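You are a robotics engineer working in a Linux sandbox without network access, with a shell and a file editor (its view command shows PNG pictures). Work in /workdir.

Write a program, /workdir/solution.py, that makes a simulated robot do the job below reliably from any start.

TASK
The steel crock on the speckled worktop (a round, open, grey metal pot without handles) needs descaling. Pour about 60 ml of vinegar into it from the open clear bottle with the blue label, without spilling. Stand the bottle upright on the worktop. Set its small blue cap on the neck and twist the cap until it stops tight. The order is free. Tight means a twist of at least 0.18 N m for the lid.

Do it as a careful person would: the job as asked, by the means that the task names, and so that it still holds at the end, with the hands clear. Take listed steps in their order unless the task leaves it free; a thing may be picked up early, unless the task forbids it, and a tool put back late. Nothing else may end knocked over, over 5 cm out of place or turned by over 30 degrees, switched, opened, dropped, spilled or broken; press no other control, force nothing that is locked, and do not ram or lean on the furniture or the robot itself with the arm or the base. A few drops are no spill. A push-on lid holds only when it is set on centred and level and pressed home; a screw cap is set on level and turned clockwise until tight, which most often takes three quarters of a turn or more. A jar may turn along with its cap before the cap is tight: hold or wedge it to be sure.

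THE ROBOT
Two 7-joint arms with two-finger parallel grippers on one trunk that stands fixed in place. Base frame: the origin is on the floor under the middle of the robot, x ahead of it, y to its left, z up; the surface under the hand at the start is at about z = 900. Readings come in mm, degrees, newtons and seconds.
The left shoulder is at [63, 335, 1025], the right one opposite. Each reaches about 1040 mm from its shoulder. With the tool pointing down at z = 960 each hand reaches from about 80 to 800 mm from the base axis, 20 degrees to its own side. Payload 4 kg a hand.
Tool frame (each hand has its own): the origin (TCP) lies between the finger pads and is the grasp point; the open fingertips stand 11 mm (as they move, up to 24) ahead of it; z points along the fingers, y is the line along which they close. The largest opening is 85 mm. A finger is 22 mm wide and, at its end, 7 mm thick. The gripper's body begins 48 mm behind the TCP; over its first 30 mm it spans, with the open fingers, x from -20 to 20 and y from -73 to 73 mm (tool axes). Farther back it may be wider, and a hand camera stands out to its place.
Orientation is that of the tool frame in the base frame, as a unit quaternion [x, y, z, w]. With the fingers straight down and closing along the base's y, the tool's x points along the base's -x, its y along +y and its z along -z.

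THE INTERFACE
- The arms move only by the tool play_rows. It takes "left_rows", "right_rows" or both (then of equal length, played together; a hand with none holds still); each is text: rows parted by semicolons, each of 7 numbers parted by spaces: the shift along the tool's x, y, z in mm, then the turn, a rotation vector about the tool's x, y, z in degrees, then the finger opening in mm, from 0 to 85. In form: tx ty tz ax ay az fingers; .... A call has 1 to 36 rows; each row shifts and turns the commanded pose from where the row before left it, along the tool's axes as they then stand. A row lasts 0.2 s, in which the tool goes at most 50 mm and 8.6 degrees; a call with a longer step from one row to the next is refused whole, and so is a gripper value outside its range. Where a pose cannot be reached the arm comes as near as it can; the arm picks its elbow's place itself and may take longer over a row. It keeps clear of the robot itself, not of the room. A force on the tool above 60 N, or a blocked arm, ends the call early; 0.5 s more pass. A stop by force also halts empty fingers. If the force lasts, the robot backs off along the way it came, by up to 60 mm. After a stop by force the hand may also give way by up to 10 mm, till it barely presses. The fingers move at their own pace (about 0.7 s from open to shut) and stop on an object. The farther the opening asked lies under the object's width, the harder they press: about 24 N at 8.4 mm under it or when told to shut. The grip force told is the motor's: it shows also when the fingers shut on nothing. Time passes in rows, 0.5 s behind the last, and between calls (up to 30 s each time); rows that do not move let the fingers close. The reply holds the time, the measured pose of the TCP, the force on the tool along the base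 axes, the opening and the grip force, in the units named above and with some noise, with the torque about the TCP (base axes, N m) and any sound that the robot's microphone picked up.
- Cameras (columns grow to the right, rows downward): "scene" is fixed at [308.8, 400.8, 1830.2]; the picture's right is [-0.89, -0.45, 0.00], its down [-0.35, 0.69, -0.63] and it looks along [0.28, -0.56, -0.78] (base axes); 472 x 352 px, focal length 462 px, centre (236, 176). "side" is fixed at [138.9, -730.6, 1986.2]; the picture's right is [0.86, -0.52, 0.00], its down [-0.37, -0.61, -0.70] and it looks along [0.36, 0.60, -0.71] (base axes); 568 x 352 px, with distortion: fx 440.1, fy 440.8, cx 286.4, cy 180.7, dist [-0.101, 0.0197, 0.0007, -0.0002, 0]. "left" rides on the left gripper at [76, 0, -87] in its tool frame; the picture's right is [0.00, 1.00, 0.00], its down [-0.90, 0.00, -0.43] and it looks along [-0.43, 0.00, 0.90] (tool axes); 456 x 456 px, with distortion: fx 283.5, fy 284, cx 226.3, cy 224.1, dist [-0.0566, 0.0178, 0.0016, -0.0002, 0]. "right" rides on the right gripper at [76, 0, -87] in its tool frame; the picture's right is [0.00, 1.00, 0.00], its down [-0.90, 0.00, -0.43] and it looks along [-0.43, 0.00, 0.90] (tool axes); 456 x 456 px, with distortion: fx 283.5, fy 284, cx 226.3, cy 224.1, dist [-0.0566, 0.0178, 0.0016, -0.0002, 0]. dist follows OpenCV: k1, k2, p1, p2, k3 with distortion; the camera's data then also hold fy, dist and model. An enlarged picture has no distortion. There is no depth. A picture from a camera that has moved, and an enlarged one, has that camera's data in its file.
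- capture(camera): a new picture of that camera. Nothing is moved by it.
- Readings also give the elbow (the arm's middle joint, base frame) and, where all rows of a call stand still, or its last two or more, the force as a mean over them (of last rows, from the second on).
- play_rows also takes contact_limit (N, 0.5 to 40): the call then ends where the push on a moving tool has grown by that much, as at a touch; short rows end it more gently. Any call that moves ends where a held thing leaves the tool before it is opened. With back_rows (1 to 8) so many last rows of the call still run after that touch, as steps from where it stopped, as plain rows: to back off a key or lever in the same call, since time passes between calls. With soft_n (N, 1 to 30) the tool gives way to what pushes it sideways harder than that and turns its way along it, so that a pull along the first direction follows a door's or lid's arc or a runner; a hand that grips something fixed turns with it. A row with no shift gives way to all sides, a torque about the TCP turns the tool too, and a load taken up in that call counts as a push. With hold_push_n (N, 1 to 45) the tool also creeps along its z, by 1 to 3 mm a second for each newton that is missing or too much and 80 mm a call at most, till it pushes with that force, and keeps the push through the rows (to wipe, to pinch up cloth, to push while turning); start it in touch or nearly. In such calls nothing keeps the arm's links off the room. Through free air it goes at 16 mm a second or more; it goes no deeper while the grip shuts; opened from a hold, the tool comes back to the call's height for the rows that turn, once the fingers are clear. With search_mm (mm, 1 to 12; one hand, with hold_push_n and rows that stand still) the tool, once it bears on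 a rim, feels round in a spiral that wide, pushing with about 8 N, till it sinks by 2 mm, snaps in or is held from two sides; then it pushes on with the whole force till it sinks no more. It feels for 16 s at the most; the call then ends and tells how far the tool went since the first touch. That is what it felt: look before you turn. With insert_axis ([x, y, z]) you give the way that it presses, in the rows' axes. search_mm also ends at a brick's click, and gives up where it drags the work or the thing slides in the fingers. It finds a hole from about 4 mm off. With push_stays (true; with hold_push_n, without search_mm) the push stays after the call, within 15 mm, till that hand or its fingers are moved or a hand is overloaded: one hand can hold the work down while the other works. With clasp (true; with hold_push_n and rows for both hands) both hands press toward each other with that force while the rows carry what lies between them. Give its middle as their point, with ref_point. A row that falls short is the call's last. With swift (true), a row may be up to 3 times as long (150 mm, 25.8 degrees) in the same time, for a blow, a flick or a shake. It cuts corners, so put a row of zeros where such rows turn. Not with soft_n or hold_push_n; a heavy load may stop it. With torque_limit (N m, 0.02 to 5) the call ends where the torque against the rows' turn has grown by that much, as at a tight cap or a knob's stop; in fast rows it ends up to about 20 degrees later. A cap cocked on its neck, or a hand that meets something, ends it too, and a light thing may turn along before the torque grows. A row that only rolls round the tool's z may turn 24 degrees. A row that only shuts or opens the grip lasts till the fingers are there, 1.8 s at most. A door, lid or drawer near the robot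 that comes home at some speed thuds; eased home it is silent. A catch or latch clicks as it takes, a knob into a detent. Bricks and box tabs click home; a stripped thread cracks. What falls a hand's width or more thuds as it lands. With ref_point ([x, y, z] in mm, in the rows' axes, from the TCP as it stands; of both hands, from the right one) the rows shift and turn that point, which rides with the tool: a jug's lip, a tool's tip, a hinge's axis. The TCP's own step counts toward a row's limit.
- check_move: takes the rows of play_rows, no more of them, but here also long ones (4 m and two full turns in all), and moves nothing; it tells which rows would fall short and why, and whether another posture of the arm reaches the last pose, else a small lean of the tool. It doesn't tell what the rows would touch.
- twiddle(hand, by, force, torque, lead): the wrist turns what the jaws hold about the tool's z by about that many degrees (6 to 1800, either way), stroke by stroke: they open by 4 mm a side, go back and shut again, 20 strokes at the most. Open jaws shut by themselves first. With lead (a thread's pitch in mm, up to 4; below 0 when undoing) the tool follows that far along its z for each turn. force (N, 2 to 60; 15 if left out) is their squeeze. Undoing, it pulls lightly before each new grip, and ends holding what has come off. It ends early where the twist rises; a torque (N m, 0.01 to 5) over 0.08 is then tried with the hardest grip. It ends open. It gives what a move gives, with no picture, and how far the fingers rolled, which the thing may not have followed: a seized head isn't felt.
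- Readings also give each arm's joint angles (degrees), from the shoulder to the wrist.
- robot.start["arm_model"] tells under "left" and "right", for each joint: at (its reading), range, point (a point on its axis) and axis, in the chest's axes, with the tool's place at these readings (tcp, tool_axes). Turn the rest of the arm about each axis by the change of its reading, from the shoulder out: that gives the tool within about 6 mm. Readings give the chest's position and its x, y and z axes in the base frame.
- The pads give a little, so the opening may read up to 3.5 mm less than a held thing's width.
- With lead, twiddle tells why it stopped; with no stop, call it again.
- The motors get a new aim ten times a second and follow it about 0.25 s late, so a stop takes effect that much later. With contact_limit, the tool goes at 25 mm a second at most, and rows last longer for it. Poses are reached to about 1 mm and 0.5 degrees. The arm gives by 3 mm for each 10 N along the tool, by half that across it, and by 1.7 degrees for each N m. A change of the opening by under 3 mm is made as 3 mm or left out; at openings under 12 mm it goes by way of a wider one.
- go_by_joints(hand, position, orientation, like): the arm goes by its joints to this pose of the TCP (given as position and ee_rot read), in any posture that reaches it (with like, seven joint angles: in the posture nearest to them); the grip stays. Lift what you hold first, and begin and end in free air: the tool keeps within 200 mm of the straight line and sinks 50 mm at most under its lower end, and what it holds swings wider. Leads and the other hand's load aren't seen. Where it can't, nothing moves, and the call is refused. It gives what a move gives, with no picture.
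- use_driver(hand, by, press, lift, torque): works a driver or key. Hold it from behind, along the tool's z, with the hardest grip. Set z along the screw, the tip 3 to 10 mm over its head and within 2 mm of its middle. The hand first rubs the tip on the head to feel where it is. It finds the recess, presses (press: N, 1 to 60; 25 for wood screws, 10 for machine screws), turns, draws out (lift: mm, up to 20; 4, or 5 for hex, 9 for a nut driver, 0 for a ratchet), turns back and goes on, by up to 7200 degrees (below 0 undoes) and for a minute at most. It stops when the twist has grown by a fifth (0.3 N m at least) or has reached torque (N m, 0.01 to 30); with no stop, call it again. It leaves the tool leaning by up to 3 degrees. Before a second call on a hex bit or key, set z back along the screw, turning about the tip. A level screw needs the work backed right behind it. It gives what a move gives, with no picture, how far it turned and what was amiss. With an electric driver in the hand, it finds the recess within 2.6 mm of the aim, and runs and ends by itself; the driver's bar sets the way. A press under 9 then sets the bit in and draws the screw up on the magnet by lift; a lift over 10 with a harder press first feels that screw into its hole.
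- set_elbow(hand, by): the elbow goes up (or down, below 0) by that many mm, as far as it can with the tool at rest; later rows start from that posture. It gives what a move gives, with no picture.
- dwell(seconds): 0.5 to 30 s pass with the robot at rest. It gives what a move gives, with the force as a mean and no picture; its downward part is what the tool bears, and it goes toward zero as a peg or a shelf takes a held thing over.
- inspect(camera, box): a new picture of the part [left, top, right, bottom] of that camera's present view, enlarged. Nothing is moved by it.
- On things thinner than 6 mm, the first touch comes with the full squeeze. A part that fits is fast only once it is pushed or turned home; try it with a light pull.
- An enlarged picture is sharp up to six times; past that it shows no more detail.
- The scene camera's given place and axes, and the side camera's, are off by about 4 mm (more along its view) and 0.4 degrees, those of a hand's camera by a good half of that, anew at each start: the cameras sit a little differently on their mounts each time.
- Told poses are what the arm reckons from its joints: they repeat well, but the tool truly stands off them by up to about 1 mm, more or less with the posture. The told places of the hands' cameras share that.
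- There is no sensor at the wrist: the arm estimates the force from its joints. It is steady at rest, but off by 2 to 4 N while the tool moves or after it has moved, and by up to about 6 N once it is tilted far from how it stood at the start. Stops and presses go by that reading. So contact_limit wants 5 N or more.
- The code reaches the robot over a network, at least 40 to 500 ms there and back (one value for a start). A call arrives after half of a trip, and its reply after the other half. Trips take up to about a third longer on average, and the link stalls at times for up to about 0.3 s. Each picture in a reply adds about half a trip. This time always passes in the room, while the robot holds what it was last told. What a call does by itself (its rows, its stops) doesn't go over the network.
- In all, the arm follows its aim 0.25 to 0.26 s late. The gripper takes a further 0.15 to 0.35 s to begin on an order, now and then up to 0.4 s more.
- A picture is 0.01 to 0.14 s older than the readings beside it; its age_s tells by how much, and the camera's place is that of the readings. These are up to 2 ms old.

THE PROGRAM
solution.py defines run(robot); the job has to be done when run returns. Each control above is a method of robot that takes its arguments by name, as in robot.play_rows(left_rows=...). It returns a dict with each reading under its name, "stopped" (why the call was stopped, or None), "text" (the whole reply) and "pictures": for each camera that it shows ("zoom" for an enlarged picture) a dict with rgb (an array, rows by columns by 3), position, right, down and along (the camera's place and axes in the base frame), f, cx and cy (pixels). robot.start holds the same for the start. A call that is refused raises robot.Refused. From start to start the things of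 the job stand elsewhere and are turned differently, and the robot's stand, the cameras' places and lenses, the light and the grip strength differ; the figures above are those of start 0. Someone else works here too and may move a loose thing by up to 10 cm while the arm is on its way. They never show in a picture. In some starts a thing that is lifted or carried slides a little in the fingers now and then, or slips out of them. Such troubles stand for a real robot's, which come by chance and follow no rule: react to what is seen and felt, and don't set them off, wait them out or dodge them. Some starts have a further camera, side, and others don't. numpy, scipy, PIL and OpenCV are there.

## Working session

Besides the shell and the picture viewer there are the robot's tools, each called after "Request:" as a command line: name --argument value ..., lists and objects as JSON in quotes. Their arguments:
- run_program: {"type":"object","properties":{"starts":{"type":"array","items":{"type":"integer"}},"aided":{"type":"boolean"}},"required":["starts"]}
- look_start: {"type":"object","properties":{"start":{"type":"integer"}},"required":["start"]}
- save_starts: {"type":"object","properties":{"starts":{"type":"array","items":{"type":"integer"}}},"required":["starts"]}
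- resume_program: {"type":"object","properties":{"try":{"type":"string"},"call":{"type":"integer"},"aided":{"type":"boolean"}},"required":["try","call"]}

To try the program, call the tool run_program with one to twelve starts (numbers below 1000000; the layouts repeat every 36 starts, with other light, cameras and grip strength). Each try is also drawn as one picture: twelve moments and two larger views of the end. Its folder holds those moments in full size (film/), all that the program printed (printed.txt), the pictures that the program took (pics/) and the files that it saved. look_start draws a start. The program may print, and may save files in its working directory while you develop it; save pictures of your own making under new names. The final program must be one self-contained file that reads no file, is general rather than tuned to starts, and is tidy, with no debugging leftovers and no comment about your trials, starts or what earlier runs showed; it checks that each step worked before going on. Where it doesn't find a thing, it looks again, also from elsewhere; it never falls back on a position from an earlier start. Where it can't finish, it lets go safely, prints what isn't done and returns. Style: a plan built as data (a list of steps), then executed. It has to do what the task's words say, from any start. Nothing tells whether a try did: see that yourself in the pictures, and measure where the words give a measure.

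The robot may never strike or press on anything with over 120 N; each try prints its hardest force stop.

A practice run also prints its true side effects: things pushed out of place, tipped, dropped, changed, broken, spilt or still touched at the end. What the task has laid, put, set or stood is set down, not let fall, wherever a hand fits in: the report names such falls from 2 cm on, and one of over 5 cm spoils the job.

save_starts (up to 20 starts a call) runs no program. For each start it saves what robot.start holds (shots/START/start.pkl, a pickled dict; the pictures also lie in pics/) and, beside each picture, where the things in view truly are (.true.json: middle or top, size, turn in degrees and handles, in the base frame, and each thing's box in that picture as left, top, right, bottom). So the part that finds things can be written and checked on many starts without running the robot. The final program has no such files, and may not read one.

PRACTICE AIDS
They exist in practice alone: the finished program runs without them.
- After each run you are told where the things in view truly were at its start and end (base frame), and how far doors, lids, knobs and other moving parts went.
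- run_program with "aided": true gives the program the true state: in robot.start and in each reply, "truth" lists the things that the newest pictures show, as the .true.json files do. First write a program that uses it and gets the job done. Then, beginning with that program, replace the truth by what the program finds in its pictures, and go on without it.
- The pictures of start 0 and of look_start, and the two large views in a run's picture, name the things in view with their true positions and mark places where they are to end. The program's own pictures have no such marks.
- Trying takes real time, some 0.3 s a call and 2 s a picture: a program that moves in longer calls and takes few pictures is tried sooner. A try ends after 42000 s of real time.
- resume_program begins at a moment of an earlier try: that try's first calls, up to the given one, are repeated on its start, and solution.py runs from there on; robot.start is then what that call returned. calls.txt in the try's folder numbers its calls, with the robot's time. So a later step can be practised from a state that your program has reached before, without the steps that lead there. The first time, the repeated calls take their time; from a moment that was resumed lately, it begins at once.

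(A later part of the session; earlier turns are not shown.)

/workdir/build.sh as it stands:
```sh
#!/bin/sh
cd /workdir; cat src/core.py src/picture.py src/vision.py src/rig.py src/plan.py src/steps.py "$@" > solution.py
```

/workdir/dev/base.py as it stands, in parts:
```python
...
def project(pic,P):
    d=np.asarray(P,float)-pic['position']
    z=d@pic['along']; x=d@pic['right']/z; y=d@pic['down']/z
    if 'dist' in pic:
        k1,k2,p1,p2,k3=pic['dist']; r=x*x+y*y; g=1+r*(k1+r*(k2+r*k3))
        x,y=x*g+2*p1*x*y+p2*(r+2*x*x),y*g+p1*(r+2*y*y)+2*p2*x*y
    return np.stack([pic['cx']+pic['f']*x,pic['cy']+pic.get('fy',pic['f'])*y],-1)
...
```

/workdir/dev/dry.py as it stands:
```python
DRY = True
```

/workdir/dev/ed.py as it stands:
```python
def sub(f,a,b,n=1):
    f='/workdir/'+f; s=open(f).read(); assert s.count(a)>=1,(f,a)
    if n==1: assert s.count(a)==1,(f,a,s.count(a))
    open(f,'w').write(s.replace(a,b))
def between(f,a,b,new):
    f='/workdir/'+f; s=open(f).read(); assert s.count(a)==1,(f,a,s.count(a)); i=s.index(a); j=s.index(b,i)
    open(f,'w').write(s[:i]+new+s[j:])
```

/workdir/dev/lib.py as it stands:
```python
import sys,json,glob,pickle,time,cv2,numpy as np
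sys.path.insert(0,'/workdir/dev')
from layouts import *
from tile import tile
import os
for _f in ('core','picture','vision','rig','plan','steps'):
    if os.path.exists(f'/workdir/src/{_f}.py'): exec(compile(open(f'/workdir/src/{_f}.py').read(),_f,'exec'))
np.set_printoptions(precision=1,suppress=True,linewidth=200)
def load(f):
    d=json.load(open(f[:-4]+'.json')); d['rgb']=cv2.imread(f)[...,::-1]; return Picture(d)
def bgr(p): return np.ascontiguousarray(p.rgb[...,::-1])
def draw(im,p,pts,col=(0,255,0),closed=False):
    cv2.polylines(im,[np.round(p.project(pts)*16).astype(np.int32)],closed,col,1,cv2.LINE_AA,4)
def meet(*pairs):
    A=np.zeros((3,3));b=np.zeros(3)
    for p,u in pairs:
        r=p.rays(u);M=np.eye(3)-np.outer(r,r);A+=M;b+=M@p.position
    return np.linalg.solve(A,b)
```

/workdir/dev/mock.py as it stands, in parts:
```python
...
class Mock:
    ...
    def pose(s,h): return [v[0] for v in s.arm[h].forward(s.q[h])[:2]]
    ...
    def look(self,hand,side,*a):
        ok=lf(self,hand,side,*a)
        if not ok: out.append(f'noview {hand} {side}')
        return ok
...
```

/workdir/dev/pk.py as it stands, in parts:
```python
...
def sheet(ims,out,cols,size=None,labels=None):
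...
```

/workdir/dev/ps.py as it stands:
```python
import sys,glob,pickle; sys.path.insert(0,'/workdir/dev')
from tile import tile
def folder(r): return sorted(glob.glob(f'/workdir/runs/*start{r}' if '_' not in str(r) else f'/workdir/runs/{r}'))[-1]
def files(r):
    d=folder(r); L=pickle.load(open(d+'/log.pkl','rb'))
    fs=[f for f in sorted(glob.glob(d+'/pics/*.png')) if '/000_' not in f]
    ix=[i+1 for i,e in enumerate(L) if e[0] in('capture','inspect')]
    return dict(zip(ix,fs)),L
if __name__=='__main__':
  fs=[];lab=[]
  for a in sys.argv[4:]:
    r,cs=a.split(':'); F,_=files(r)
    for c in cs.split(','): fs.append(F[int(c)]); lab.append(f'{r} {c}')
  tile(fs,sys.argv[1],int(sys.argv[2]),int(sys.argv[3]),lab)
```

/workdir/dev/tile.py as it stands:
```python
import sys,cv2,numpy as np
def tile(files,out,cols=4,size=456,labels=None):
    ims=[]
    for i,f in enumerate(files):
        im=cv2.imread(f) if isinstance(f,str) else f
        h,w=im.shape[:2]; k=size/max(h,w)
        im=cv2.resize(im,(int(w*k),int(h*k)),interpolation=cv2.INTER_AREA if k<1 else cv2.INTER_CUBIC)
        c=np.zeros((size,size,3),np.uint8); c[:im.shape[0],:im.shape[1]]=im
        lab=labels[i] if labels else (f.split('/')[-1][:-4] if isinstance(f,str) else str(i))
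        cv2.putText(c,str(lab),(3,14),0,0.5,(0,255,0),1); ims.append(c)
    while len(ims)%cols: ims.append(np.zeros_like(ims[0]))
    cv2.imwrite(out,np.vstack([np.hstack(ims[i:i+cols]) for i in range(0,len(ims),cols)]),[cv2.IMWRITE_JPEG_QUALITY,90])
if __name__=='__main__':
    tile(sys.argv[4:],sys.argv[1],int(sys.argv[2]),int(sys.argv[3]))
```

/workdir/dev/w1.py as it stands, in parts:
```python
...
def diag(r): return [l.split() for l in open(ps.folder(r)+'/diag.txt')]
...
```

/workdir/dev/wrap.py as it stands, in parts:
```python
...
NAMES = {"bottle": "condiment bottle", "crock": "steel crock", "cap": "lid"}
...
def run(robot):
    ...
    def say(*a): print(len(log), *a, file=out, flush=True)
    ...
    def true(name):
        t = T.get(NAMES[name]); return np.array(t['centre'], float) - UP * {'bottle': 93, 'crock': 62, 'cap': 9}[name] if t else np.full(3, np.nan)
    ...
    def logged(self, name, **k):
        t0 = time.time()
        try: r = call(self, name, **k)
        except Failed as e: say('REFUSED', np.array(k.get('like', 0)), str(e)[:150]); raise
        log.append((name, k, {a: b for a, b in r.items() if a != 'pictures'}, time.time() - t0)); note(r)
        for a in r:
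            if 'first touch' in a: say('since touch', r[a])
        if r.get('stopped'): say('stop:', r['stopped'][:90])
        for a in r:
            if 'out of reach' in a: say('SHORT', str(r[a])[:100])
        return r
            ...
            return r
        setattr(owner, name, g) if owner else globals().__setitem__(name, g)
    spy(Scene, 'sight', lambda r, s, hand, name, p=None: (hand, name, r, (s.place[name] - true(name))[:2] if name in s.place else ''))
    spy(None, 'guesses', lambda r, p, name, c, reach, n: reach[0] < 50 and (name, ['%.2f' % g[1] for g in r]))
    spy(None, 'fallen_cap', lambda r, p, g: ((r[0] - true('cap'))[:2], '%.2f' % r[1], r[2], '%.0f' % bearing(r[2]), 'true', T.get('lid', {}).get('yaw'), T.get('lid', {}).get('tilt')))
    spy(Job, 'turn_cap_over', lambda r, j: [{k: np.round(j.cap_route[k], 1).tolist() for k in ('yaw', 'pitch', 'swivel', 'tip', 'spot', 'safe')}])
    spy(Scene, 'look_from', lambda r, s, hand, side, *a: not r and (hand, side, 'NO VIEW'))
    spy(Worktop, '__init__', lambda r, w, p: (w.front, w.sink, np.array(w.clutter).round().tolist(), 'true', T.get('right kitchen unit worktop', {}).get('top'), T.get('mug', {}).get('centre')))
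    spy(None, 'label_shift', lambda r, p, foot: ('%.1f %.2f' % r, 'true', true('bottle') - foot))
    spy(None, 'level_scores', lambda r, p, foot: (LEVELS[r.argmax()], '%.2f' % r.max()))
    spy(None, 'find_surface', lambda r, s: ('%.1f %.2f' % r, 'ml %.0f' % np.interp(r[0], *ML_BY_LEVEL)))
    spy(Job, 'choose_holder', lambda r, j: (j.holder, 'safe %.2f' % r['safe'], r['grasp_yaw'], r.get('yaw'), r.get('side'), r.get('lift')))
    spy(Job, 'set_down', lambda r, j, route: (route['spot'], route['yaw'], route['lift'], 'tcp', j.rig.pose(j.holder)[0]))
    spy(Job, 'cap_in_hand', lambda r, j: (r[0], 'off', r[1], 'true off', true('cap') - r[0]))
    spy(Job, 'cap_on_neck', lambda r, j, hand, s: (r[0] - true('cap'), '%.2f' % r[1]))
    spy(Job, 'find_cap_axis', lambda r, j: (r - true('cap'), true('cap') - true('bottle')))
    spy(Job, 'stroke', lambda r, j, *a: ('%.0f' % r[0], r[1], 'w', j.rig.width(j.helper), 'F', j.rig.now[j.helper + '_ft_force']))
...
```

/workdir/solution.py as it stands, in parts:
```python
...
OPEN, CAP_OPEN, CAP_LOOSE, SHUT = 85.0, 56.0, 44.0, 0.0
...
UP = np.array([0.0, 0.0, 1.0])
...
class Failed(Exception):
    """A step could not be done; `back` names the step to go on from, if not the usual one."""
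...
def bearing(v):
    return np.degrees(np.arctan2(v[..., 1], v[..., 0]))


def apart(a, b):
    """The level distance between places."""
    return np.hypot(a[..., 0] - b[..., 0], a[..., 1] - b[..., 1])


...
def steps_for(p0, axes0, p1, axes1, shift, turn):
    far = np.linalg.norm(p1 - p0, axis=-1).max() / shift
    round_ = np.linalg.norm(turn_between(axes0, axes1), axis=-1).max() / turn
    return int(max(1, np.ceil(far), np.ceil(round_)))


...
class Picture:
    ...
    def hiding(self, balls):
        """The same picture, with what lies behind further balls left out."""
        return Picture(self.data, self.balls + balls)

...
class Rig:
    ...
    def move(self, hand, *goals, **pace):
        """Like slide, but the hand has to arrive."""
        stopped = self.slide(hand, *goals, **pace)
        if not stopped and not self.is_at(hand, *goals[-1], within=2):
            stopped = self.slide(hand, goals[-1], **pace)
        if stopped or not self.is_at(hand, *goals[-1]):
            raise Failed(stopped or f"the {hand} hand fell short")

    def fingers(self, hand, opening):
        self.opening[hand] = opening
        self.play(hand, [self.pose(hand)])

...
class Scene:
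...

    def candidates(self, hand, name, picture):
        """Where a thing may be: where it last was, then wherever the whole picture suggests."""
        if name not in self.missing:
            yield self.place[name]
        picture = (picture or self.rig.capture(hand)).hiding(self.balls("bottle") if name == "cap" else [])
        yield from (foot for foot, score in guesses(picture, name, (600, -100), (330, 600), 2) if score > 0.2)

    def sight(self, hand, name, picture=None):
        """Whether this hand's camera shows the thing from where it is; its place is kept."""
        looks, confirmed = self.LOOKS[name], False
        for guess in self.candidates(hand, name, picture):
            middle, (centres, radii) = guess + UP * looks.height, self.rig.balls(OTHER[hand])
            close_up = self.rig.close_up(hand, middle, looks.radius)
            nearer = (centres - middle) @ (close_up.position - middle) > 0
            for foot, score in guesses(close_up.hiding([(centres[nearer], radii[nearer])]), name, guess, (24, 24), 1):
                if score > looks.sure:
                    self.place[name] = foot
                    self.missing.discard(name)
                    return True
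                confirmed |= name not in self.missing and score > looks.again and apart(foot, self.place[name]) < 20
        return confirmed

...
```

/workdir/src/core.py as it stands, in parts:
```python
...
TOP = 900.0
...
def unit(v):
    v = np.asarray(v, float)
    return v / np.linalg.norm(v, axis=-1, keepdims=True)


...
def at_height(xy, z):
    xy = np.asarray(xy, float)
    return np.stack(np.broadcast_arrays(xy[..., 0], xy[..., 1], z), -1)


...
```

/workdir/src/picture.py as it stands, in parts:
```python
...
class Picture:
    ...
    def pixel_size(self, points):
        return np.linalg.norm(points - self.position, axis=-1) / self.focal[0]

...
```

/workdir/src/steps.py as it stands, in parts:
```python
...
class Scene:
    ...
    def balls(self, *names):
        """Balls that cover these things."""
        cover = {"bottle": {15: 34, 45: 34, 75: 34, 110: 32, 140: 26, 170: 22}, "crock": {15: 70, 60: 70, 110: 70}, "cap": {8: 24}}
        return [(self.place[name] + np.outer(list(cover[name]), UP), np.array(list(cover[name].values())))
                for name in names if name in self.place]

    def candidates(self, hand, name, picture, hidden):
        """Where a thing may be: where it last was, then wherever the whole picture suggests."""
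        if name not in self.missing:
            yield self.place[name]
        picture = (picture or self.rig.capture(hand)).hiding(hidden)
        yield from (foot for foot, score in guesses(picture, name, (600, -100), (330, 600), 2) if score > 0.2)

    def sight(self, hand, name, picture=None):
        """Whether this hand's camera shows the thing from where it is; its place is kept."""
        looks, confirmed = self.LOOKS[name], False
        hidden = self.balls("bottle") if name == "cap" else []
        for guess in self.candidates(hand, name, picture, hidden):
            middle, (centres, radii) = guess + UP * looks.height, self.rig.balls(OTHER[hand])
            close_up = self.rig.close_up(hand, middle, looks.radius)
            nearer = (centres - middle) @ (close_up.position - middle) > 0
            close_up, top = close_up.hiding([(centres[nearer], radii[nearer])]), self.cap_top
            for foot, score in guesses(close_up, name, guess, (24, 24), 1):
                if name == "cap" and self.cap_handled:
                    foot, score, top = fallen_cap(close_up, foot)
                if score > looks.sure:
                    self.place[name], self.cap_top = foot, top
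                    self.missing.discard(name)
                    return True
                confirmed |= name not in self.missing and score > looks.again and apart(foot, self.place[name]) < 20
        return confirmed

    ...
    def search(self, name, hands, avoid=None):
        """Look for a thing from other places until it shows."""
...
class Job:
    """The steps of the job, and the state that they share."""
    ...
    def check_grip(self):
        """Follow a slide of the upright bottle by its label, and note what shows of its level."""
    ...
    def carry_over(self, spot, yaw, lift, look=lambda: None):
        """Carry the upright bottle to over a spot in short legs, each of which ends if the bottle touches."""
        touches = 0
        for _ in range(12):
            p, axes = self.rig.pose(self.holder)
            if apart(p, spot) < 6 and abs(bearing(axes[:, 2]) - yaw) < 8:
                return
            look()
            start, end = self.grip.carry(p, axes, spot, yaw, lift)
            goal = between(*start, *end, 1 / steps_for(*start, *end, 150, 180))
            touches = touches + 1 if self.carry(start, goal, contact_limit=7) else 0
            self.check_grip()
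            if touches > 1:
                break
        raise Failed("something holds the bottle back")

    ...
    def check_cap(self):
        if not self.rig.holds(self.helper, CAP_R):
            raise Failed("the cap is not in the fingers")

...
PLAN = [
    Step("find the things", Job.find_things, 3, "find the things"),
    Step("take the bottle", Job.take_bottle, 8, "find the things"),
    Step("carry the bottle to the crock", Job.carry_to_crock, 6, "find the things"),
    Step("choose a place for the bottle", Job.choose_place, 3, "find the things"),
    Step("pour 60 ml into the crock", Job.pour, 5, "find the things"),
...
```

```bash
cd /workdir/dev; python3 - <<'E'
from ed import *
sub('src/steps.py','def candidates(self, hand, name, picture, hidden):','def candidates(self, hand, name, picture):')
sub('src/steps.py','.hiding(hidden)','.hiding(self.balls("bottle") if name == "cap" else [])')
sub('src/steps.py','''        hidden = self.balls("bottle") if name == "cap" else []
        for guess in self.candidates(hand, name, picture, hidden):''','''        for guess in self.candidates(hand, name, picture):''')
between('src/steps.py','''        touches = 0
        for _ in range(12):''','''        raise Failed("something holds''','''        touches = 0
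        for _ in range(12):
            look()
            self.check_grip()
            p, axes = self.rig.pose(self.holder)
            if apart(p, spot) < 6 and abs(bearing(axes[:, 2]) - yaw) < 8:
                return
            if touches > 1:
                break
            start, end = self.grip.carry(p, axes, spot, yaw, lift)
            goal = between(*start, *end, 1 / steps_for(*start, *end, 150, 180))
            touches = touches + 1 if self.carry(start, goal, contact_limit=7) else 0
''')
E
cat > trouble.py <<'E'


# ======== dev: emulate slips to exercise the recovery ========
_take_cap, _carry = Job.take_cap, Job.carry
_state = Counter()
def _seed(job): return int(abs(job.rig.robot.start['left_joint angles'][0]) * 10 + job.rig.robot.start['pictures']['left']['rgb'].sum())
def take_cap(job):
    _take_cap(job)
    _state['cap'] += 1
    if _state['cap'] == 1:
        p, axes = job.rig.pose(job.helper)
        job.rig.move(job.helper, (p - UP * 40, axes @ Rotation.from_rotvec([0, [-20, 20][_seed(job) % 2], 0], degrees=True).as_matrix()))
        job.rig.fingers(job.helper, 45); job.rig.fingers(job.helper, SHUT)
        job.check_cap()
def carry(job, *goals, **k):
    if 'contact_limit' in k:
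        _state['leg', job.poured] += 1
        if _state['leg', job.poured] == 1 + _seed(job) // 2 % 2 and job.poured == bool(_seed(job) // 4 % 2):
            print('EMULATED SLIDE'); job.rig.fingers(job.holder, 56); job.rig.fingers(job.holder, SHUT)
    return _carry(job, *goals, **k)
Job.carry = carry
PLAN[:] = [s._replace(do=take_cap) if s.name == 'take the cap' else s for s in PLAN]
E
python3 - <<'E'
from ed import *
sub('dev/wrap.py',"""'true', true('bottle') - foot))""","""'true', true('bottle') - foot, 'tilt', T.get(NAMES['bottle'], {}).get('tilt')))""")
sub('dev/wrap.py',"""if r.get('stopped'): say('stop:', r['stopped'][:90])""","""if r.get('stopped'): say('stop:', k.get('contact_limit'), r['stopped'][:70], r['left_ft_force'], r['right_ft_force'], 'bottle', true('bottle'), T.get(NAMES['bottle'], {}).get('tilt'))""")
E
timeout 500 python3 mock.py 0 4 26 31 33 34 2>&1 | tail -5; cd ..; ./build.sh dev/dry.py dev/trouble.py dev/wrap.py; python3 -c "import ast;ast.parse(open('solution.py').read())"; python3 -c "print([(s,s%36) for s in (3735,3774,3813,3850,3856,3914,3955,3967,4005,4044,4087,4125)])"
```

```text
4 0 r pour [('0.73', 35)] spot [477. 220.] cap 1.37 pitch 90 slack 13 short 0.0 calls 89 hops 23 18s ['Done.']
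26 0 l pour [('0.73', 35)] spot [ 467. -180.] cap 1.50 pitch 90 slack 17 short 0.0 calls 84 hops 21 14s ['Done.']
31 0 r pour [('0.73', 35)] spot [487.  20.] cap 1.09 pitch 102 slack 13 short 0.0 calls 84 hops 20 20s ['Done.']
33 0 l pour [('0.73', 35)] spot [ 517. -130.] cap 1.12 pitch 90 slack 13 short 0.0 calls 81 hops 19 12s ['Done.']
34 0 l pour [('0.73', 35)] spot [ 467. -280.] cap 1.50 pitch 90 slack 17 short 0.0 calls 90 hops 28 19s ['Done.']
[(3735, 27), (3774, 30), (3813, 33), (3850, 34), (3856, 4), (3914, 26), (3955, 31), (3967, 7), (4005, 9), (4044, 12), (4087, 19), (4125, 21)]
```

Request:
run_program --starts '[3735,3774,3813,3850,3856,3914,3955,3967,4005,4044,4087,4125]' --aided true

```text
start 3735: the program ran to its end; ended at 284 s after 150 calls; force stops 0; side effects: none; picture: runs/021_start3735/film.png
truly, at the start (base frame, mm): condiment bottle middle [416.0, -55.0, 993.0], turned 164.0 degrees; steel crock middle [866.0, -23.0, 962.0], turned -87.0 degrees; right kitchen unit worktop top [630.0, -518.0, 900.0], turned -90.0 degrees; mug middle [473.0, -288.0, 944.0], turned 79.0 degrees; lid middle [630.0, 20.0, 909.0], turned -90.0 degrees
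truly, at the end (base frame, mm): condiment bottle middle [482.0, -184.0, 993.0], turned 177.0 degrees; steel crock middle [866.0, -23.0, 962.0], turned -87.0 degrees; right kitchen unit worktop top [630.0, -518.0, 900.0], turned -90.0 degrees; lid middle [482.0, -184.0, 1080.0], turned -32.0 degrees; mug middle [473.0, -288.0, 944.0], turned 79.0 degrees; dishwasher program dial middle [333.0, -105.0, 777.0], turned to 0.0 degrees (shut 0.0, open 240.0)
truly, parts that move: dishwasher program dial turns from 0 (shut) to 240 (open) degrees: 0 at the start, 0 to 0 on the way, 0 at the end
EMULATED SLIDE
take the cap: the cap is not in the fingers
Done.

start 3774: the program ran to its end; ended at 1087 s after 597 calls; force stops 0; side effects: none; picture: runs/021_start3774/film.png
truly, at the start (base frame, mm): condiment bottle middle [512.0, -187.0, 993.0], turned -96.0 degrees; steel crock middle [768.0, 89.0, 962.0], turned -67.0 degrees; right kitchen unit worktop top [630.0, -518.0, 900.0], turned -90.0 degrees; lid middle [630.0, 20.0, 909.0], turned -90.0 degrees
truly, at the end (base frame, mm): 
truly, parts that move: tap spout turns from 0 (shut) to 60 (open) degrees: 0 at the start, 0 to 0 on the way, 0 at the end
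take the bottle: the bottle slid in the fingers
EMULATED SLIDE
stand the bottle on the worktop: something holds the bottle back
take the cap: the cap is not in the fingers
turn the cap the right way up: the cap stays the wrong way up
turn the cap the right way up: the cap stays the wrong way up
turn the cap the right way up: stopped in row 4 (right hand): the held thing left the tool; the commanded pose is now the measured one
turn the cap the right way up: the cap stays the wrong way up
turn the cap the right way up: stopped in row 6 (right hand): the held thing left the tool; the commanded pose is now the measured one
turn the cap the right way up: the cap stays the wrong way up
turn the cap the right way up: the cap stays the wrong way up
turn the cap the right way up: the cap stays the wrong way up
Not done: take the cap; set the cap on the neck; twist the cap tight; let go

start 3813: the program ran to its end; ended at 807 s after 398 calls; force stops 0; side effects: vinegar/cap on the floor; picture: runs/021_start3813/film.png
truly, at the start (base frame, mm): condiment bottle middle [347.0, -103.0, 993.0], turned -3.0 degrees; steel crock middle [852.0, 133.0, 962.0], turned -99.0 degrees; right kitchen unit worktop top [630.0, -518.0, 900.0], turned -90.0 degrees; mug middle [473.0, -371.0, 944.0], turned 79.0 degrees; lid middle [630.0, 20.0, 909.0], turned -90.0 degrees
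truly, at the end (base frame, mm): condiment bottle middle [434.0, -79.0, 993.0], turned 61.0 degrees; steel crock middle [852.0, 133.0, 962.0], turned -99.0 degrees; right kitchen unit worktop top [630.0, -518.0, 900.0], turned -90.0 degrees; tumbler middle [730.0, -103.0, 1558.0], turned 172.0 degrees; tumbler middle [730.0, -15.0, 1558.0], turned 112.0 degrees; tumbler middle [730.0, -191.0, 1558.0], turned 11.0 degrees; dishwasher program dial middle [333.0, -105.0, 777.0], turned to 0.0 degrees (shut 0.0, open 240.0); mug middle [473.0, -371.0, 944.0], turned 79.0 degrees
truly, parts that move: dishwasher program dial turns from 0 (shut) to 240 (open) degrees: 0 at the start, 0 to 0 on the way, 0 at the end; tap spout turns from 0 (shut) to 60 (open) degrees: 0 at the start, 0 to 0 on the way, 0 at the end; tap lever turns from 0 (shut) to 40 (open) degrees: 0 at the start, 0 to 0 on the way, 0 at the end
EMULATED SLIDE
stand the bottle on the worktop: the bottle slid in the fingers
take the cap: the cap is not in the fingers
find the cap: the cap is not to be seen
find the cap: the cap is not to be seen
find the cap: the cap is not to be seen
Not done: take the cap; set the cap on the neck; twist the cap tight; let go

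start 3850: the program ran to its end; ended at 503 s after 266 calls; force stops 0; side effects: none; picture: runs/021_start3850/film.png
truly, at the start (base frame, mm): condiment bottle middle [591.0, -205.0, 993.0], turned -15.0 degrees; steel crock middle [666.0, 150.0, 962.0], turned 105.0 degrees; right kitchen unit worktop top [580.0, -518.0, 900.0], turned -90.0 degrees; mug middle [306.0, -413.0, 944.0], turned 79.0 degrees; lid middle [580.0, 20.0, 909.0], turned -90.0 degrees
truly, at the end (base frame, mm): condiment bottle middle [382.0, -78.0, 993.0], turned -122.0 degrees; steel crock middle [666.0, 150.0, 962.0], turned 105.0 degrees; right kitchen unit worktop top [580.0, -518.0, 900.0], turned -90.0 degrees; lid middle [382.0, -78.0, 1080.0], turned -156.0 degrees; mug middle [306.0, -413.0, 944.0], turned 79.0 degrees
truly, parts that move: tap spout turns from 0 (shut) to 60 (open) degrees: 0 at the start, 0 to 0 on the way, 0 at the end
EMULATED SLIDE
stand the bottle on the worktop: the bottle slid in the fingers
take the cap: the cap is not in the fingers
turn the cap the right way up: there is no free way with the cap
Done.

start 3856: the program ran to its end; ended at 997 s after 423 calls; force stops 0; side effects: none; picture: runs/021_start3856/film.png
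truly, at the start (base frame, mm): condiment bottle middle [501.0, -462.0, 993.0], turned 36.0 degrees; steel crock middle [730.0, -202.0, 962.0], turned -123.0 degrees; right kitchen unit worktop top [630.0, -518.0, 900.0], turned -90.0 degrees; lid middle [630.0, 20.0, 909.0], turned -90.0 degrees; mug middle [473.0, -603.0, 944.0], turned 79.0 degrees
truly, at the end (base frame, mm): condiment bottle middle [464.0, -331.0, 993.0], turned 34.0 degrees; steel crock middle [730.0, -202.0, 962.0], turned -123.0 degrees; right kitchen unit worktop top [630.0, -518.0, 900.0], turned -90.0 degrees; lid middle [447.0, -69.0, 909.0], turned -112.0 degrees; dishwasher program dial middle [333.0, -105.0, 777.0], turned to 0.0 degrees (shut 0.0, open 240.0); mug middle [473.0, -603.0, 944.0], turned 79.0 degrees
truly, parts that move: dishwasher program dial turns from 0 (shut) to 240 (open) degrees: 0 at the start, 0 to 0 on the way, 0 at the end; top kitchen unit pan drawer slides from 0 (shut) to 475 (open) mm: 0 at the start, 0 to 0 on the way, 0 at the end
EMULATED SLIDE
carry the bottle to the crock: the bottle slid in the fingers
take the cap: the cap is not in the fingers
turn the cap the right way up: there is no free way with the cap
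take the bottle: there is no free way to the bottle
turn the cap the right way up: play_rows was refused: row 1 steps farther than a row can; nothing moved
turn the cap the right way up: the cap lies otherwise now
turn the cap the right way up: the cap stays the wrong way up
turn the cap the right way up: the cap stays the wrong way up
turn the cap the right way up: the cap stays the wrong way up
turn the cap the right way up: play_rows was refused: row 1 steps farther than a row can; nothing moved
turn the cap the right way up: the cap lies otherwise now
Not done: take the cap; set the cap on the neck; twist the cap tight; let go

start 3914: the program ran to its end; ended at 515 s after 254 calls; force stops 0; side effects: none; picture: runs/021_start3914/film.png
truly, at the start (base frame, mm): condiment bottle middle [307.0, -45.0, 993.0], turned 81.0 degrees; steel crock middle [784.0, 157.0, 962.0], turned 23.0 degrees; right kitchen unit worktop top [580.0, -518.0, 900.0], turned -90.0 degrees; lid middle [580.0, 20.0, 909.0], turned -90.0 degrees; mug middle [376.0, -413.0, 944.0], turned 79.0 degrees; tumbler middle [680.0, -103.0, 1558.0], turned 172.0 degrees
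truly, at the end (base frame, mm): condiment bottle middle [499.0, -180.0, 993.0], turned 74.0 degrees; steel crock middle [784.0, 157.0, 962.0], turned 23.0 degrees; lid middle [499.0, -180.0, 1081.0], turned -25.0 degrees; mug middle [376.0, -413.0, 944.0], turned 79.0 degrees; dishwasher program dial middle [283.0, -105.0, 777.0], turned to 0.0 degrees (shut 0.0, open 240.0); tumbler middle [680.0, -191.0, 1558.0], turned 11.0 degrees; tumbler middle [680.0, -103.0, 1558.0], turned 172.0 degrees
truly, parts that move: dishwasher program dial turns from 0 (shut) to 240 (open) degrees: 0 at the start, 0 to 0 on the way, 0 at the end; tap spout turns from 0 (shut) to 60 (open) degrees: 0 at the start, 0 to 0 on the way, 0 at the end
EMULATED SLIDE
carry the bottle to the crock: the bottle slid in the fingers
take the cap: stopped in row 9 (right hand): the held thing left the tool; the commanded pose is now the measured one
take the cap: the cap is not in the fingers
turn the cap the right way up: stopped in row 9 (right hand): the held thing left the tool; the commanded pose is now the measured one
Done.

start 3955: the program ran to its end; ended at 546 s after 368 calls; force stops 0; side effects: vinegar tipped; spilled 36 ml or g; steel crock was pushed out of place; something was spilt; picture: runs/021_start3955/film.png
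truly, at the start (base frame, mm): condiment bottle middle [644.0, -257.0, 993.0], turned -171.0 degrees; steel crock middle [674.0, -110.0, 962.0], turned -163.0 degrees; right kitchen unit worktop top [680.0, -518.0, 900.0], turned -90.0 degrees; lid middle [680.0, 20.0, 909.0], turned -90.0 degrees
truly, at the end (base frame, mm): condiment bottle middle [550.0, -173.0, 926.0], turned -151.0 degrees; steel crock middle [615.0, -83.0, 962.0], turned -174.0 degrees; right kitchen unit worktop top [680.0, -518.0, 900.0], turned -90.0 degrees; lid middle [680.0, 20.0, 909.0], turned -90.0 degrees
truly, parts that move: dishwasher program dial turns from 0 (shut) to 240 (open) degrees: 0 at the start, 0 to 0 on the way, 0 at the end; top kitchen unit pan drawer slides from 0 (shut) to 475 (open) mm: 0 at the start, 0 to 0 on the way, 0 at the end; tap spout turns from 0 (shut) to 60 (open) degrees: 0 at the start, 0 to 0 on the way, 0 at the end; left sliding glass door slides from 0 (shut) to 700 (open) mm: 0 at the start, 0 to 0 on the way, 0 at the end; right sliding glass door slides from 0 (shut) to 700 (open) mm: 0 at the start, 0 to 0 on the way, 0 at the end
EMULATED SLIDE
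stand the bottle on the worktop: the bottle slid in the fingers
take the bottle: the bottle is not where it was
find the things: the bottle is not to be seen
find the things: the bottle is not to be seen
find the things: the bottle is not to be seen
Not done: stand the bottle on the worktop; steady the bottle; find the cap; turn the cap the right way up; take the cap; set the cap on the neck; twist the cap tight; let go

start 3967: the program ran to its end; ended at 1060 s after 581 calls; force stops 0; side effects: none; picture: runs/021_start3967/film.png
truly, at the start (base frame, mm): condiment bottle middle [390.0, -116.0, 993.0], turned 139.0 degrees; steel crock middle [623.0, -227.0, 962.0], turned 98.0 degrees; right kitchen unit worktop top [580.0, -518.0, 900.0], turned -90.0 degrees; lid middle [580.0, 20.0, 909.0], turned -90.0 degrees; mug middle [423.0, -547.0, 944.0], turned 79.0 degrees
truly, at the end (base frame, mm): condiment bottle middle [466.0, -177.0, 993.0], turned -142.0 degrees; steel crock middle [710.0, -269.0, 962.0], turned 98.0 degrees; right kitchen unit worktop top [580.0, -518.0, 900.0], turned -90.0 degrees; dishwasher program dial middle [283.0, -105.0, 777.0], turned to 0.0 degrees (shut 0.0, open 240.0); tumbler middle [680.0, -103.0, 1558.0], turned 172.0 degrees; tumbler middle [680.0, -191.0, 1558.0], turned 11.0 degrees
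truly, parts that move: dishwasher program dial turns from 0 (shut) to 240 (open) degrees: 0 at the start, 0 to 0 on the way, 0 at the end; tap spout turns from 0 (shut) to 60 (open) degrees: 0 at the start, 0 to 0 on the way, 0 at the end; tap lever turns from 0 (shut) to 40 (open) degrees: 0 at the start, 0 to 0 on the way, 0 at the end
EMULATED SLIDE
take the cap: the cap is not in the fingers
turn the cap the right way up: there is no free way with the cap
take the bottle: the bottle slid in the fingers
turn the cap the right way up: there is no free way with the cap
turn the cap the right way up: play_rows was refused: row 1 steps farther than a row can; nothing moved
turn the cap the right way up: the cap is not where it was
find the cap: the cap is not to be seen
take the bottle: the bottle slid in the fingers
find the cap: the cap is not to be seen
find the cap: the cap is not to be seen
Not done: take the cap; set the cap on the neck; twist the cap tight; let go

start 4005: the program ran to its end; ended at 262 s after 143 calls; force stops 0; side effects: none; picture: runs/021_start4005/film.png
truly, at the start (base frame, mm): condiment bottle middle [431.0, -86.0, 993.0], turned 96.0 degrees; steel crock middle [662.0, -149.0, 962.0], turned -5.0 degrees; right kitchen unit worktop top [630.0, -518.0, 900.0], turned -90.0 degrees; lid middle [630.0, 20.0, 909.0], turned -90.0 degrees
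truly, at the end (base frame, mm): condiment bottle middle [515.0, -277.0, 993.0], turned 113.0 degrees; steel crock middle [662.0, -149.0, 962.0], turned -5.0 degrees; right kitchen unit worktop top [630.0, -518.0, 900.0], turned -90.0 degrees; lid middle [515.0, -277.0, 1080.0], turned -38.0 degrees; mug middle [473.0, -558.0, 944.0], turned 79.0 degrees; plate middle [790.0, -500.0, 911.0], turned -90.0 degrees
EMULATED SLIDE
stand the bottle on the worktop: the bottle slid in the fingers
take the cap: the right hand fell short
Done.

start 4044: the program ran to its end; ended at 887 s after 421 calls; force stops 0; side effects: none; picture: runs/021_start4044/film.png
truly, at the start (base frame, mm): condiment bottle middle [545.0, 145.0, 993.0], turned 5.0 degrees; steel crock middle [786.0, 257.0, 962.0], turned -90.0 degrees; right kitchen unit worktop top [580.0, -468.0, 900.0], turned -90.0 degrees; lid middle [580.0, 70.0, 909.0], turned -90.0 degrees; tumbler middle [680.0, -53.0, 1558.0], turned 172.0 degrees; tumbler middle [680.0, 35.0, 1558.0], turned 113.0 degrees; tumbler middle [680.0, -141.0, 1558.0], turned 11.0 degrees
truly, at the end (base frame, mm): 
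truly, parts that move: tap spout turns from 0 (shut) to 60 (open) degrees: 0 at the start, 0 to 0 on the way, 0 at the end; dishwasher program dial turns from 0 (shut) to 240 (open) degrees: 0 at the start, 0 to 0 on the way, 0 at the end; tap lever turns from 0 (shut) to 40 (open) degrees: 0 at the start, 0 to 0 on the way, 0 at the end
EMULATED SLIDE
stand the bottle on the worktop: the bottle slid in the fingers
take the cap: the cap is not in the fingers
turn the cap the right way up: the cap stays the wrong way up
turn the cap the right way up: the cap lies otherwise now
turn the cap the right way up: play_rows was refused: row 1 steps farther than a row can; nothing moved
turn the cap the right way up: the cap lies otherwise now
turn the cap the right way up: the cap stays the wrong way up
turn the cap the right way up: the cap lies otherwise now
turn the cap the right way up: the cap lies otherwise now
turn the cap the right way up: the cap lies otherwise now
Not done: take the cap; set the cap on the neck; twist the cap tight; let go

start 4087: the program ran to its end; ended at 1030 s after 491 calls; force stops 0; side effects: none; picture: runs/021_start4087/film.png
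truly, at the start (base frame, mm): condiment bottle middle [652.0, 292.0, 993.0], turned -127.0 degrees; steel crock middle [740.0, 102.0, 962.0], turned -2.0 degrees; right kitchen unit worktop top [630.0, -468.0, 900.0], turned -90.0 degrees; mug middle [473.0, -226.0, 944.0], turned 80.0 degrees; lid middle [630.0, 70.0, 909.0], turned -90.0 degrees
truly, at the end (base frame, mm): 
truly, parts that move: tap spout turns from 0 (shut) to 60 (open) degrees: 0 at the start, 0 to 0 on the way, 0 at the end; tap lever turns from 0 (shut) to 40 (open) degrees: 0 at the start, 0 to 0 on the way, 0 at the end
take the cap: the cap is not in the fingers
turn the cap the right way up: there is no free way with the cap
EMULATED SLIDE
stand the bottle on the worktop: the bottle slid in the fingers
turn the cap the right way up: the cap lies otherwise now
turn the cap the right way up: the cap lies otherwise now
turn the cap the right way up: the cap stays the wrong way up
turn the cap the right way up: the cap stays the wrong way up
turn the cap the right way up: the cap lies otherwise now
turn the cap the right way up: the cap lies otherwise now
turn the cap the right way up: the cap stays the wrong way up
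Not done: take the cap; set the cap on the neck; twist the cap tight; let go

start 4125: the program ran to its end; ended at 962 s after 536 calls; force stops 0; side effects: none; picture: runs/021_start4125/film.png
truly, at the start (base frame, mm): condiment bottle middle [355.0, -64.0, 993.0], turned -133.0 degrees; steel crock middle [806.0, -14.0, 962.0], turned 122.0 degrees; right kitchen unit worktop top [630.0, -618.0, 900.0], turned -90.0 degrees; mug middle [473.0, -409.0, 944.0], turned 79.0 degrees; lid middle [630.0, -80.0, 909.0], turned -90.0 degrees
truly, at the end (base frame, mm): condiment bottle middle [517.0, 69.0, 993.0], turned -119.0 degrees; steel crock middle [806.0, -14.0, 962.0], turned 122.0 degrees; right kitchen unit worktop top [630.0, -618.0, 900.0], turned -90.0 degrees; lid middle [484.0, -91.0, 909.0], turned 43.0 degrees; dishwasher program dial middle [333.0, -205.0, 777.0], turned to 0.0 degrees (shut 0.0, open 240.0)
truly, parts that move: dishwasher program dial turns from 0 (shut) to 240 (open) degrees: 0 at the start, 0 to 0 on the way, 0 at the end; tap spout turns from 0 (shut) to 60 (open) degrees: 0 at the start, 0 to 0 on the way, 0 at the end
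EMULATED SLIDE
carry the bottle to the crock: the bottle slid in the fingers
stand the bottle on the worktop: the bottle slid in the fingers
take the cap: the cap is not in the fingers
turn the cap the right way up: there is no free way with the cap
turn the cap the right way up: the cap lies otherwise now
turn the cap the right way up: the cap stays the wrong way up
turn the cap the right way up: the cap lies otherwise now
turn the cap the right way up: the cap stays the wrong way up
turn the cap the right way up: the cap stays the wrong way up
turn the cap the right way up: stopped in row 6 (left hand): the held thing left the tool; the commanded pose is now the measured one
turn the cap the right way up: the cap lies otherwise now
Not done: take the cap; set the cap on the neck; twist the cap tight; let go
```

```bash
cd /workdir; for s in 3774 4044; do echo == $s; grep -E "fallen_cap|turn_cap|FAILED" runs/021_start$s/diag.txt | cut -c1-170 | sed -n 2,22p; done; echo; grep -E "stop: 7|label_shift|set_down|FAILED|== " runs/021_start3955/diag.txt | cut -c1-220 | head -36
```

```text
== 3774
86 FAILED something holds the bottle back
135 FAILED the cap is not in the fingers
139 fallen_cap [ 2.3 -0.8] 0.90 [-0. -0. -1.] -180 true 36.0 178
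144 fallen_cap [ 1.5 -1.1] 0.87 [-0. -0. -1.] -180 true 36.0 178
151 turn_cap_over {'yaw': 60.0, 'pitch': 90.0, 'swivel': 0.0, 'tip': 0.0, 'spot': [397.0, 70.0, 0.1], 'safe': 1.3}
155 fallen_cap [2. 0.] 0.89 [-0. -0. -1.] -180 true 36.0 179
160 fallen_cap [ 2.5 -1.5] 0.87 [-0. -0. -1.] -180 true 36.0 179
167 turn_cap_over {'yaw': 90.0, 'pitch': 90.0, 'swivel': 0.0, 'tip': 0.0, 'spot': [397.0, 70.0, 0.0], 'safe': 0.3}
171 fallen_cap [3.  0.3] 0.64 [-0. -0. -1.] -180 true 31.0 180
176 fallen_cap [ 2.8 -1.4] 0.88 [-0. -0. -1.] -180 true 31.0 180
183 turn_cap_over {'yaw': 90.0, 'pitch': 90.0, 'swivel': 0.0, 'tip': 0.0, 'spot': [437.0, 70.0, 0.1], 'safe': 0.4}
187 fallen_cap [3.4 0.7] 0.56 [-0. -0. -1.] -180 true 30.0 180
188 fallen_cap [   8.2 -296.5] 0.25 [-0.6  0.8  0. ] 130 true 30.0 180
193 fallen_cap [ 1.2 -1.1] 0.94 [-0. -0. -1.] -180 true 30.0 180
200 fallen_cap [-0.3 -1.9] 0.85 [-0. -0. -1.] -180 true 30.0 180
207 turn_cap_over {'yaw': 30.0, 'pitch': 90.0, 'swivel': 0.0, 'tip': 0.0, 'spot': [397.0, 70.0, 0.1], 'safe': 0.5}
211 fallen_cap [0.8 0.5] 0.92 [-0. -0. -1.] -180 true 30.0 180
211 FAILED the cap stays the wrong way up
216 fallen_cap [ 2.1 -1.8] 0.89 [-0. -0. -1.] -180 true 30.0 180
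223 turn_cap_over {'yaw': 90.0, 'pitch': 90.0, 'swivel': 0.0, 'tip': 0.0, 'spot': [397.0, 70.0, 0.0], 'safe': 0.4}
227 fallen_cap [1.8 0.5] 0.64 [-0. -0. -1.] -180 true 28.0 180
== 4044
125 FAILED the cap is not in the fingers
133 fallen_cap [-8.3  2. ] 0.94 [ 0.6 -0.8 -0. ] -50 true -162.0 180
140 fallen_cap [-4.8  0.2] 0.82 [ 0.5 -0.9 -0. ] -60 true -162.0 180
147 turn_cap_over {'yaw': 130.0, 'pitch': 123.0, 'swivel': -60.0, 'tip': 0.0, 'spot': [502.0, 20.0, 0.1], 'safe': 1.4}
151 fallen_cap [-4.  -1.5] 0.88 [-0. -0. -1.] -180 true 138.0 180
162 fallen_cap [ 2.1 -1.2] 0.76 [-0. -0. -1.] -180 true 138.0 180
170 turn_cap_over {'yaw': -120.0, 'pitch': 33.0, 'swivel': 180.0, 'tip': 90.0, 'spot': [502.0, 70.0, 0.0], 'safe': 1.5}
174 fallen_cap [ 0.4 -2.8] 0.43 [0.5 0.9 0. ] 60 true -30.0 90
177 fallen_cap [-2.5 -2.1] 0.96 [-0.5 -0.9 -0. ] -120 true -30.0 90
182 fallen_cap [-2.6 -1.9] 0.83 [-0.5 -0.9 -0. ] -120 true -30.0 90
189 turn_cap_over {'yaw': 60.0, 'pitch': 90.0, 'swivel': -90.0, 'tip': 0.0, 'spot': [498.5, 61.9, 0.0], 'safe': 1.5}
193 fallen_cap [-11.8  23.8] 0.79 [-0. -0. -1.] -180 true -120.0 89
199 fallen_cap [-16.5  22.2] 0.72 [-0. -0. -1.] -180 true -120.0 89
207 turn_cap_over {'yaw': 30.0, 'pitch': 123.0, 'swivel': 180.0, 'tip': -90.0, 'spot': [422.0, 20.0, 0.1], 'safe': 1.2}
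211 fallen_cap [ 2.2 -3. ] 0.69 [-0.9 -0.5 -0. ] -150 true -61.0 90
211 FAILED the cap stays the wrong way up
219 fallen_cap [-2.9 -1.1] 0.86 [-0.9 -0.5 -0. ] -150 true -61.0 90
226 turn_cap_over {'yaw': 30.0, 'pitch': 90.0, 'swivel': -60.0, 'tip': 0.0, 'spot': [426.2, 13.0, 0.0], 'safe': 1.5}
230 fallen_cap [-2.2 -2.3] 0.89 [-0. -0. -1.] -180 true -14.0 180
235 fallen_cap [3.5 3.2] 0.70 [-0.9 -0.5 -0. ] -150 true -14.0 180
235 FAILED the cap lies otherwise now

0 == find the things t 0.0 real 0
24 == take the bottle t 35.6 real 136
37 label_shift -2.5 0.88 true [ 3.4  2.7 -1.1] tilt 0
39 label_shift -3.0 0.90 true [ 3.7  2.3 -0.9] tilt 0
39 == carry the bottle to the crock t 65.4 real 252
41 label_shift -3.5 0.89 true [ 2.7  2.3 -0.9] tilt 0
44 label_shift -2.5 0.95 true [ 3.2  1.3 -0.9] tilt 0
44 == choose a place for the bottle t 71.8 real 284
45 == pour 60 ml into the crock t 71.8 real 297
54 label_shift -3.5 0.84 true [ 3.3  1.9 -1.5] tilt 0
54 == stand the bottle on the worktop t 105.3 real 434
55 label_shift -3.5 0.83 true [ 3.3  1.9 -1.5] tilt 0
57 label_shift -3.5 0.97 true [ 3.4  2.1 -1.5] tilt 0
61 label_shift -31.0 0.51 true [  3.9  13.4 -34.6] tilt 12
61 FAILED the bottle slid in the fingers
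61 == find the things t 125.7 real 535
62 label_shift -31.0 0.50 true [  3.9  13.4 -34.6] tilt 12
63 stop: 7 stopped in row 1 (right hand): the force on the tool changed by as muc [-1.8, 0.5, 1.4] [-3.9, -4.6, -4.2] bottle [ 582.  -52. 1026.] 12
64 label_shift -31.0 0.50 true [  4.7  13.3 -34.2] tilt 12
66 label_shift -31.5 0.50 true [  2.2  13.9 -34.5] tilt 12
69 set_down [522.  -80.    0.4] 75.0 155.0 tcp [ 522.1  -80.1 1109.6]
71 == take the bottle t 144.6 real 752
83 FAILED the bottle is not where it was
83 == find the things t 166.2 real 1145
175 FAILED the bottle is not to be seen
175 == find the things t 284.2 real 3176
275 FAILED the bottle is not to be seen
275 == find the things t 424.1 real 6138
368 FAILED the bottle is not to be seen
```

```bash
cd /workdir; grep -h "stop: 7" runs/021_*/diag.txt | cut -c1-200 | sed 's/the force on the tool changed.*asked//'; grep -E "stop: 7|label_shift|set_down|FAILED" runs/021_start3774/diag.txt | cut -c1-220 | head -20
```

```text
83 stop: 7 stopped in row 5 (left hand): the force on the tool changed by as much [-1.6, 2.1, 2.2] [-3.5, -1.1, -0.5] bottle [674. -77. 900.] 0
85 stop: 7 stopped in row 2 (left hand): the force on the tool changed by as much [-1.0, 1.3, 1.1] [-4.0, -1.3, -0.2] bottle [673. -78. 900.] 0
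73 stop: 7 stopped in row 5 (left hand): the force on the tool changed by as much [3.5, 0.7, 2.6] [2.0, -2.1, 1.2] bottle [591. -82. 900.] 0
56 stop: 7 stopped in row 3 (left hand): the force on the tool changed by as much [1.5, -2.2, -5.5] [3.4, -0.7, 2.6] bottle [574.  -4. 930.] 0
63 stop: 7 stopped in row 1 (right hand): the force on the tool changed by as muc [-1.8, 0.5, 1.4] [-3.9, -4.6, -4.2] bottle [ 582.  -52. 1026.] 12
50 stop: 7 stopped in row 5 (left hand): the force on the tool changed by as much [3.3, -1.3, -1.1] [1.2, 1.4, -0.3] bottle [519. -98. 900.] 0
39 label_shift 0.5 0.74 true [ 2.8 -1.2 -0.3] tilt 0
41 label_shift -24.5 0.52 true [  2.   -0.9 -24.1] tilt 0
41 FAILED the bottle slid in the fingers
42 label_shift -24.5 0.48 true [  2.   -0.9 -24.1] tilt 0
44 set_down [ 510.  -187.5    0. ] -15.0 35.0 tcp [ 509.2 -187.4  982.4]
56 label_shift 1.0 0.74 true [ 2.5 -0.5 -0.2] tilt 0
58 label_shift 2.0 0.73 true [ 3.1 -1.4  0.2] tilt 0
60 label_shift 1.0 0.71 true [ 3.1 -1.4  0.2] tilt 0
63 label_shift 0.0 0.69 true [ 2.6 -0.8 -0.6] tilt 0
66 label_shift -1.5 0.77 true [ 2.1 -0.4 -0.6] tilt 0
79 label_shift -0.5 0.74 true [ 2.2 -1.2 -1.1] tilt 0
80 label_shift -0.5 0.74 true [ 2.2 -1.2 -1.1] tilt 0
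83 stop: 7 stopped in row 5 (left hand): the force on the tool changed by as much [-1.6, 2.1, 2.2] [-3.5, -1.1, -0.5] bottle [674. -77. 900.] 0
84 label_shift -37.0 0.18 true [  2.2  -1.3 -38.1] tilt 0
85 stop: 7 stopped in row 2 (left hand): the force on the tool changed by as much [-1.0, 1.3, 1.1] [-4.0, -1.3, -0.2] bottle [673. -78. 900.] 0
86 label_shift -41.5 0.17 true [  1.7  -1.2 -38. ] tilt 0
86 FAILED something holds the bottle back
87 label_shift -37.0 0.14 true [  1.7  -1.2 -38. ] tilt 0
90 set_down [670.8 -76.6   0. ] -30.0 35.0 tcp [671.2 -75.9 996.1]
102 label_shift -1.0 0.76 true [ 2.5  0.7 -0.9] tilt 0
```

```bash
cd /workdir/dev; cat > c6.py <<'E'
from pk import *
from ps import files
import re
def fallen():
    out=[]
    for d in sorted(glob.glob('/workdir/runs/021_*')):
        F,L=files(d.split('/')[-1]); lid=None; lids={}
        for i,e in enumerate(L):
            for t in e[2].get('truth') or []:
                if t['name']=='lid': lid=t
            lids[i+1]=lid
        for line in open(d+'/diag.txt'):
            if ' fallen_cap ' in line:
                n=int(line.split()[0]); t=lids[n]; m=re.search(r'\] (\d\.\d\d|-\d\.\d\d) \[(.*?)\]',line)
                out.append(dict(run=d[-4:],n=n,f=F[n],lid=t,hand=L[n-1][1]['camera'],foot=at_height(t['centre'],TOP),score=float(m[1]),top=np.array(m[2].split(),float),
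                   state='up' if t['tilt']<20 else 'side' if t['tilt']<120 else 'down'))
    return out
if __name__=='__main__':
    D=fallen(); pickle.dump(D,open('/tmp/c6.pkl','wb')); ims=[];lab=[]; n=0
    for d in D:
        got='side' if abs(d['top'][2])<.5 else 'up' if d['top'][2]>0 else 'down'
        if d['score']>0.6:
            n+=1
            if got!=d['state']:
                p=load(d['f']); c=p.project(np.array(d['lid']['centre'])); h=int(34/p.pixel_size(d['foot']))
                ims.append(cv2.getRectSubPix(bgr(p),(2*h,2*h),tuple(map(float,c)))); lab.append(f"{d['run']} {d['n']} {d['state']}>{got} {np.degrees(np.arcsin(unit(p.position-d['foot'])[2])):.0f}")
    print(len(D),n,len(ims)); sheet(ims,'/workdir/v/c6.png',7,190,lab)
E
python3 c6.py; grep -h -B6 "row 1 steps" ../runs/021_start4044/diag.txt | cut -c1-200 | head -12
```

```text
408 218 16
276 fit cap [-17.5 -19.2 -11. ] 0.51
276 fit cap [-16.  -19.4 -11. ] 0.52
276 fallen_cap [-17.3 -19.9] 0.73 [-0. -0. -1.] -180 true 120.0 90
276 sight left cap True [-17.3 -19.9]
280 fit cap [-2.3 -3.4  0. ] 0.80
282 SHORT row 13 (row 13: joint 6, 7 at its end (1 is at the shoulder); short by 4.0 mm and 6.0 degrees)
282 REFUSED 0 play_rows was refused: row 1 steps farther than a row can; nothing moved
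282 FAILED play_rows was refused: row 1 steps farther than a row can; nothing moved
```

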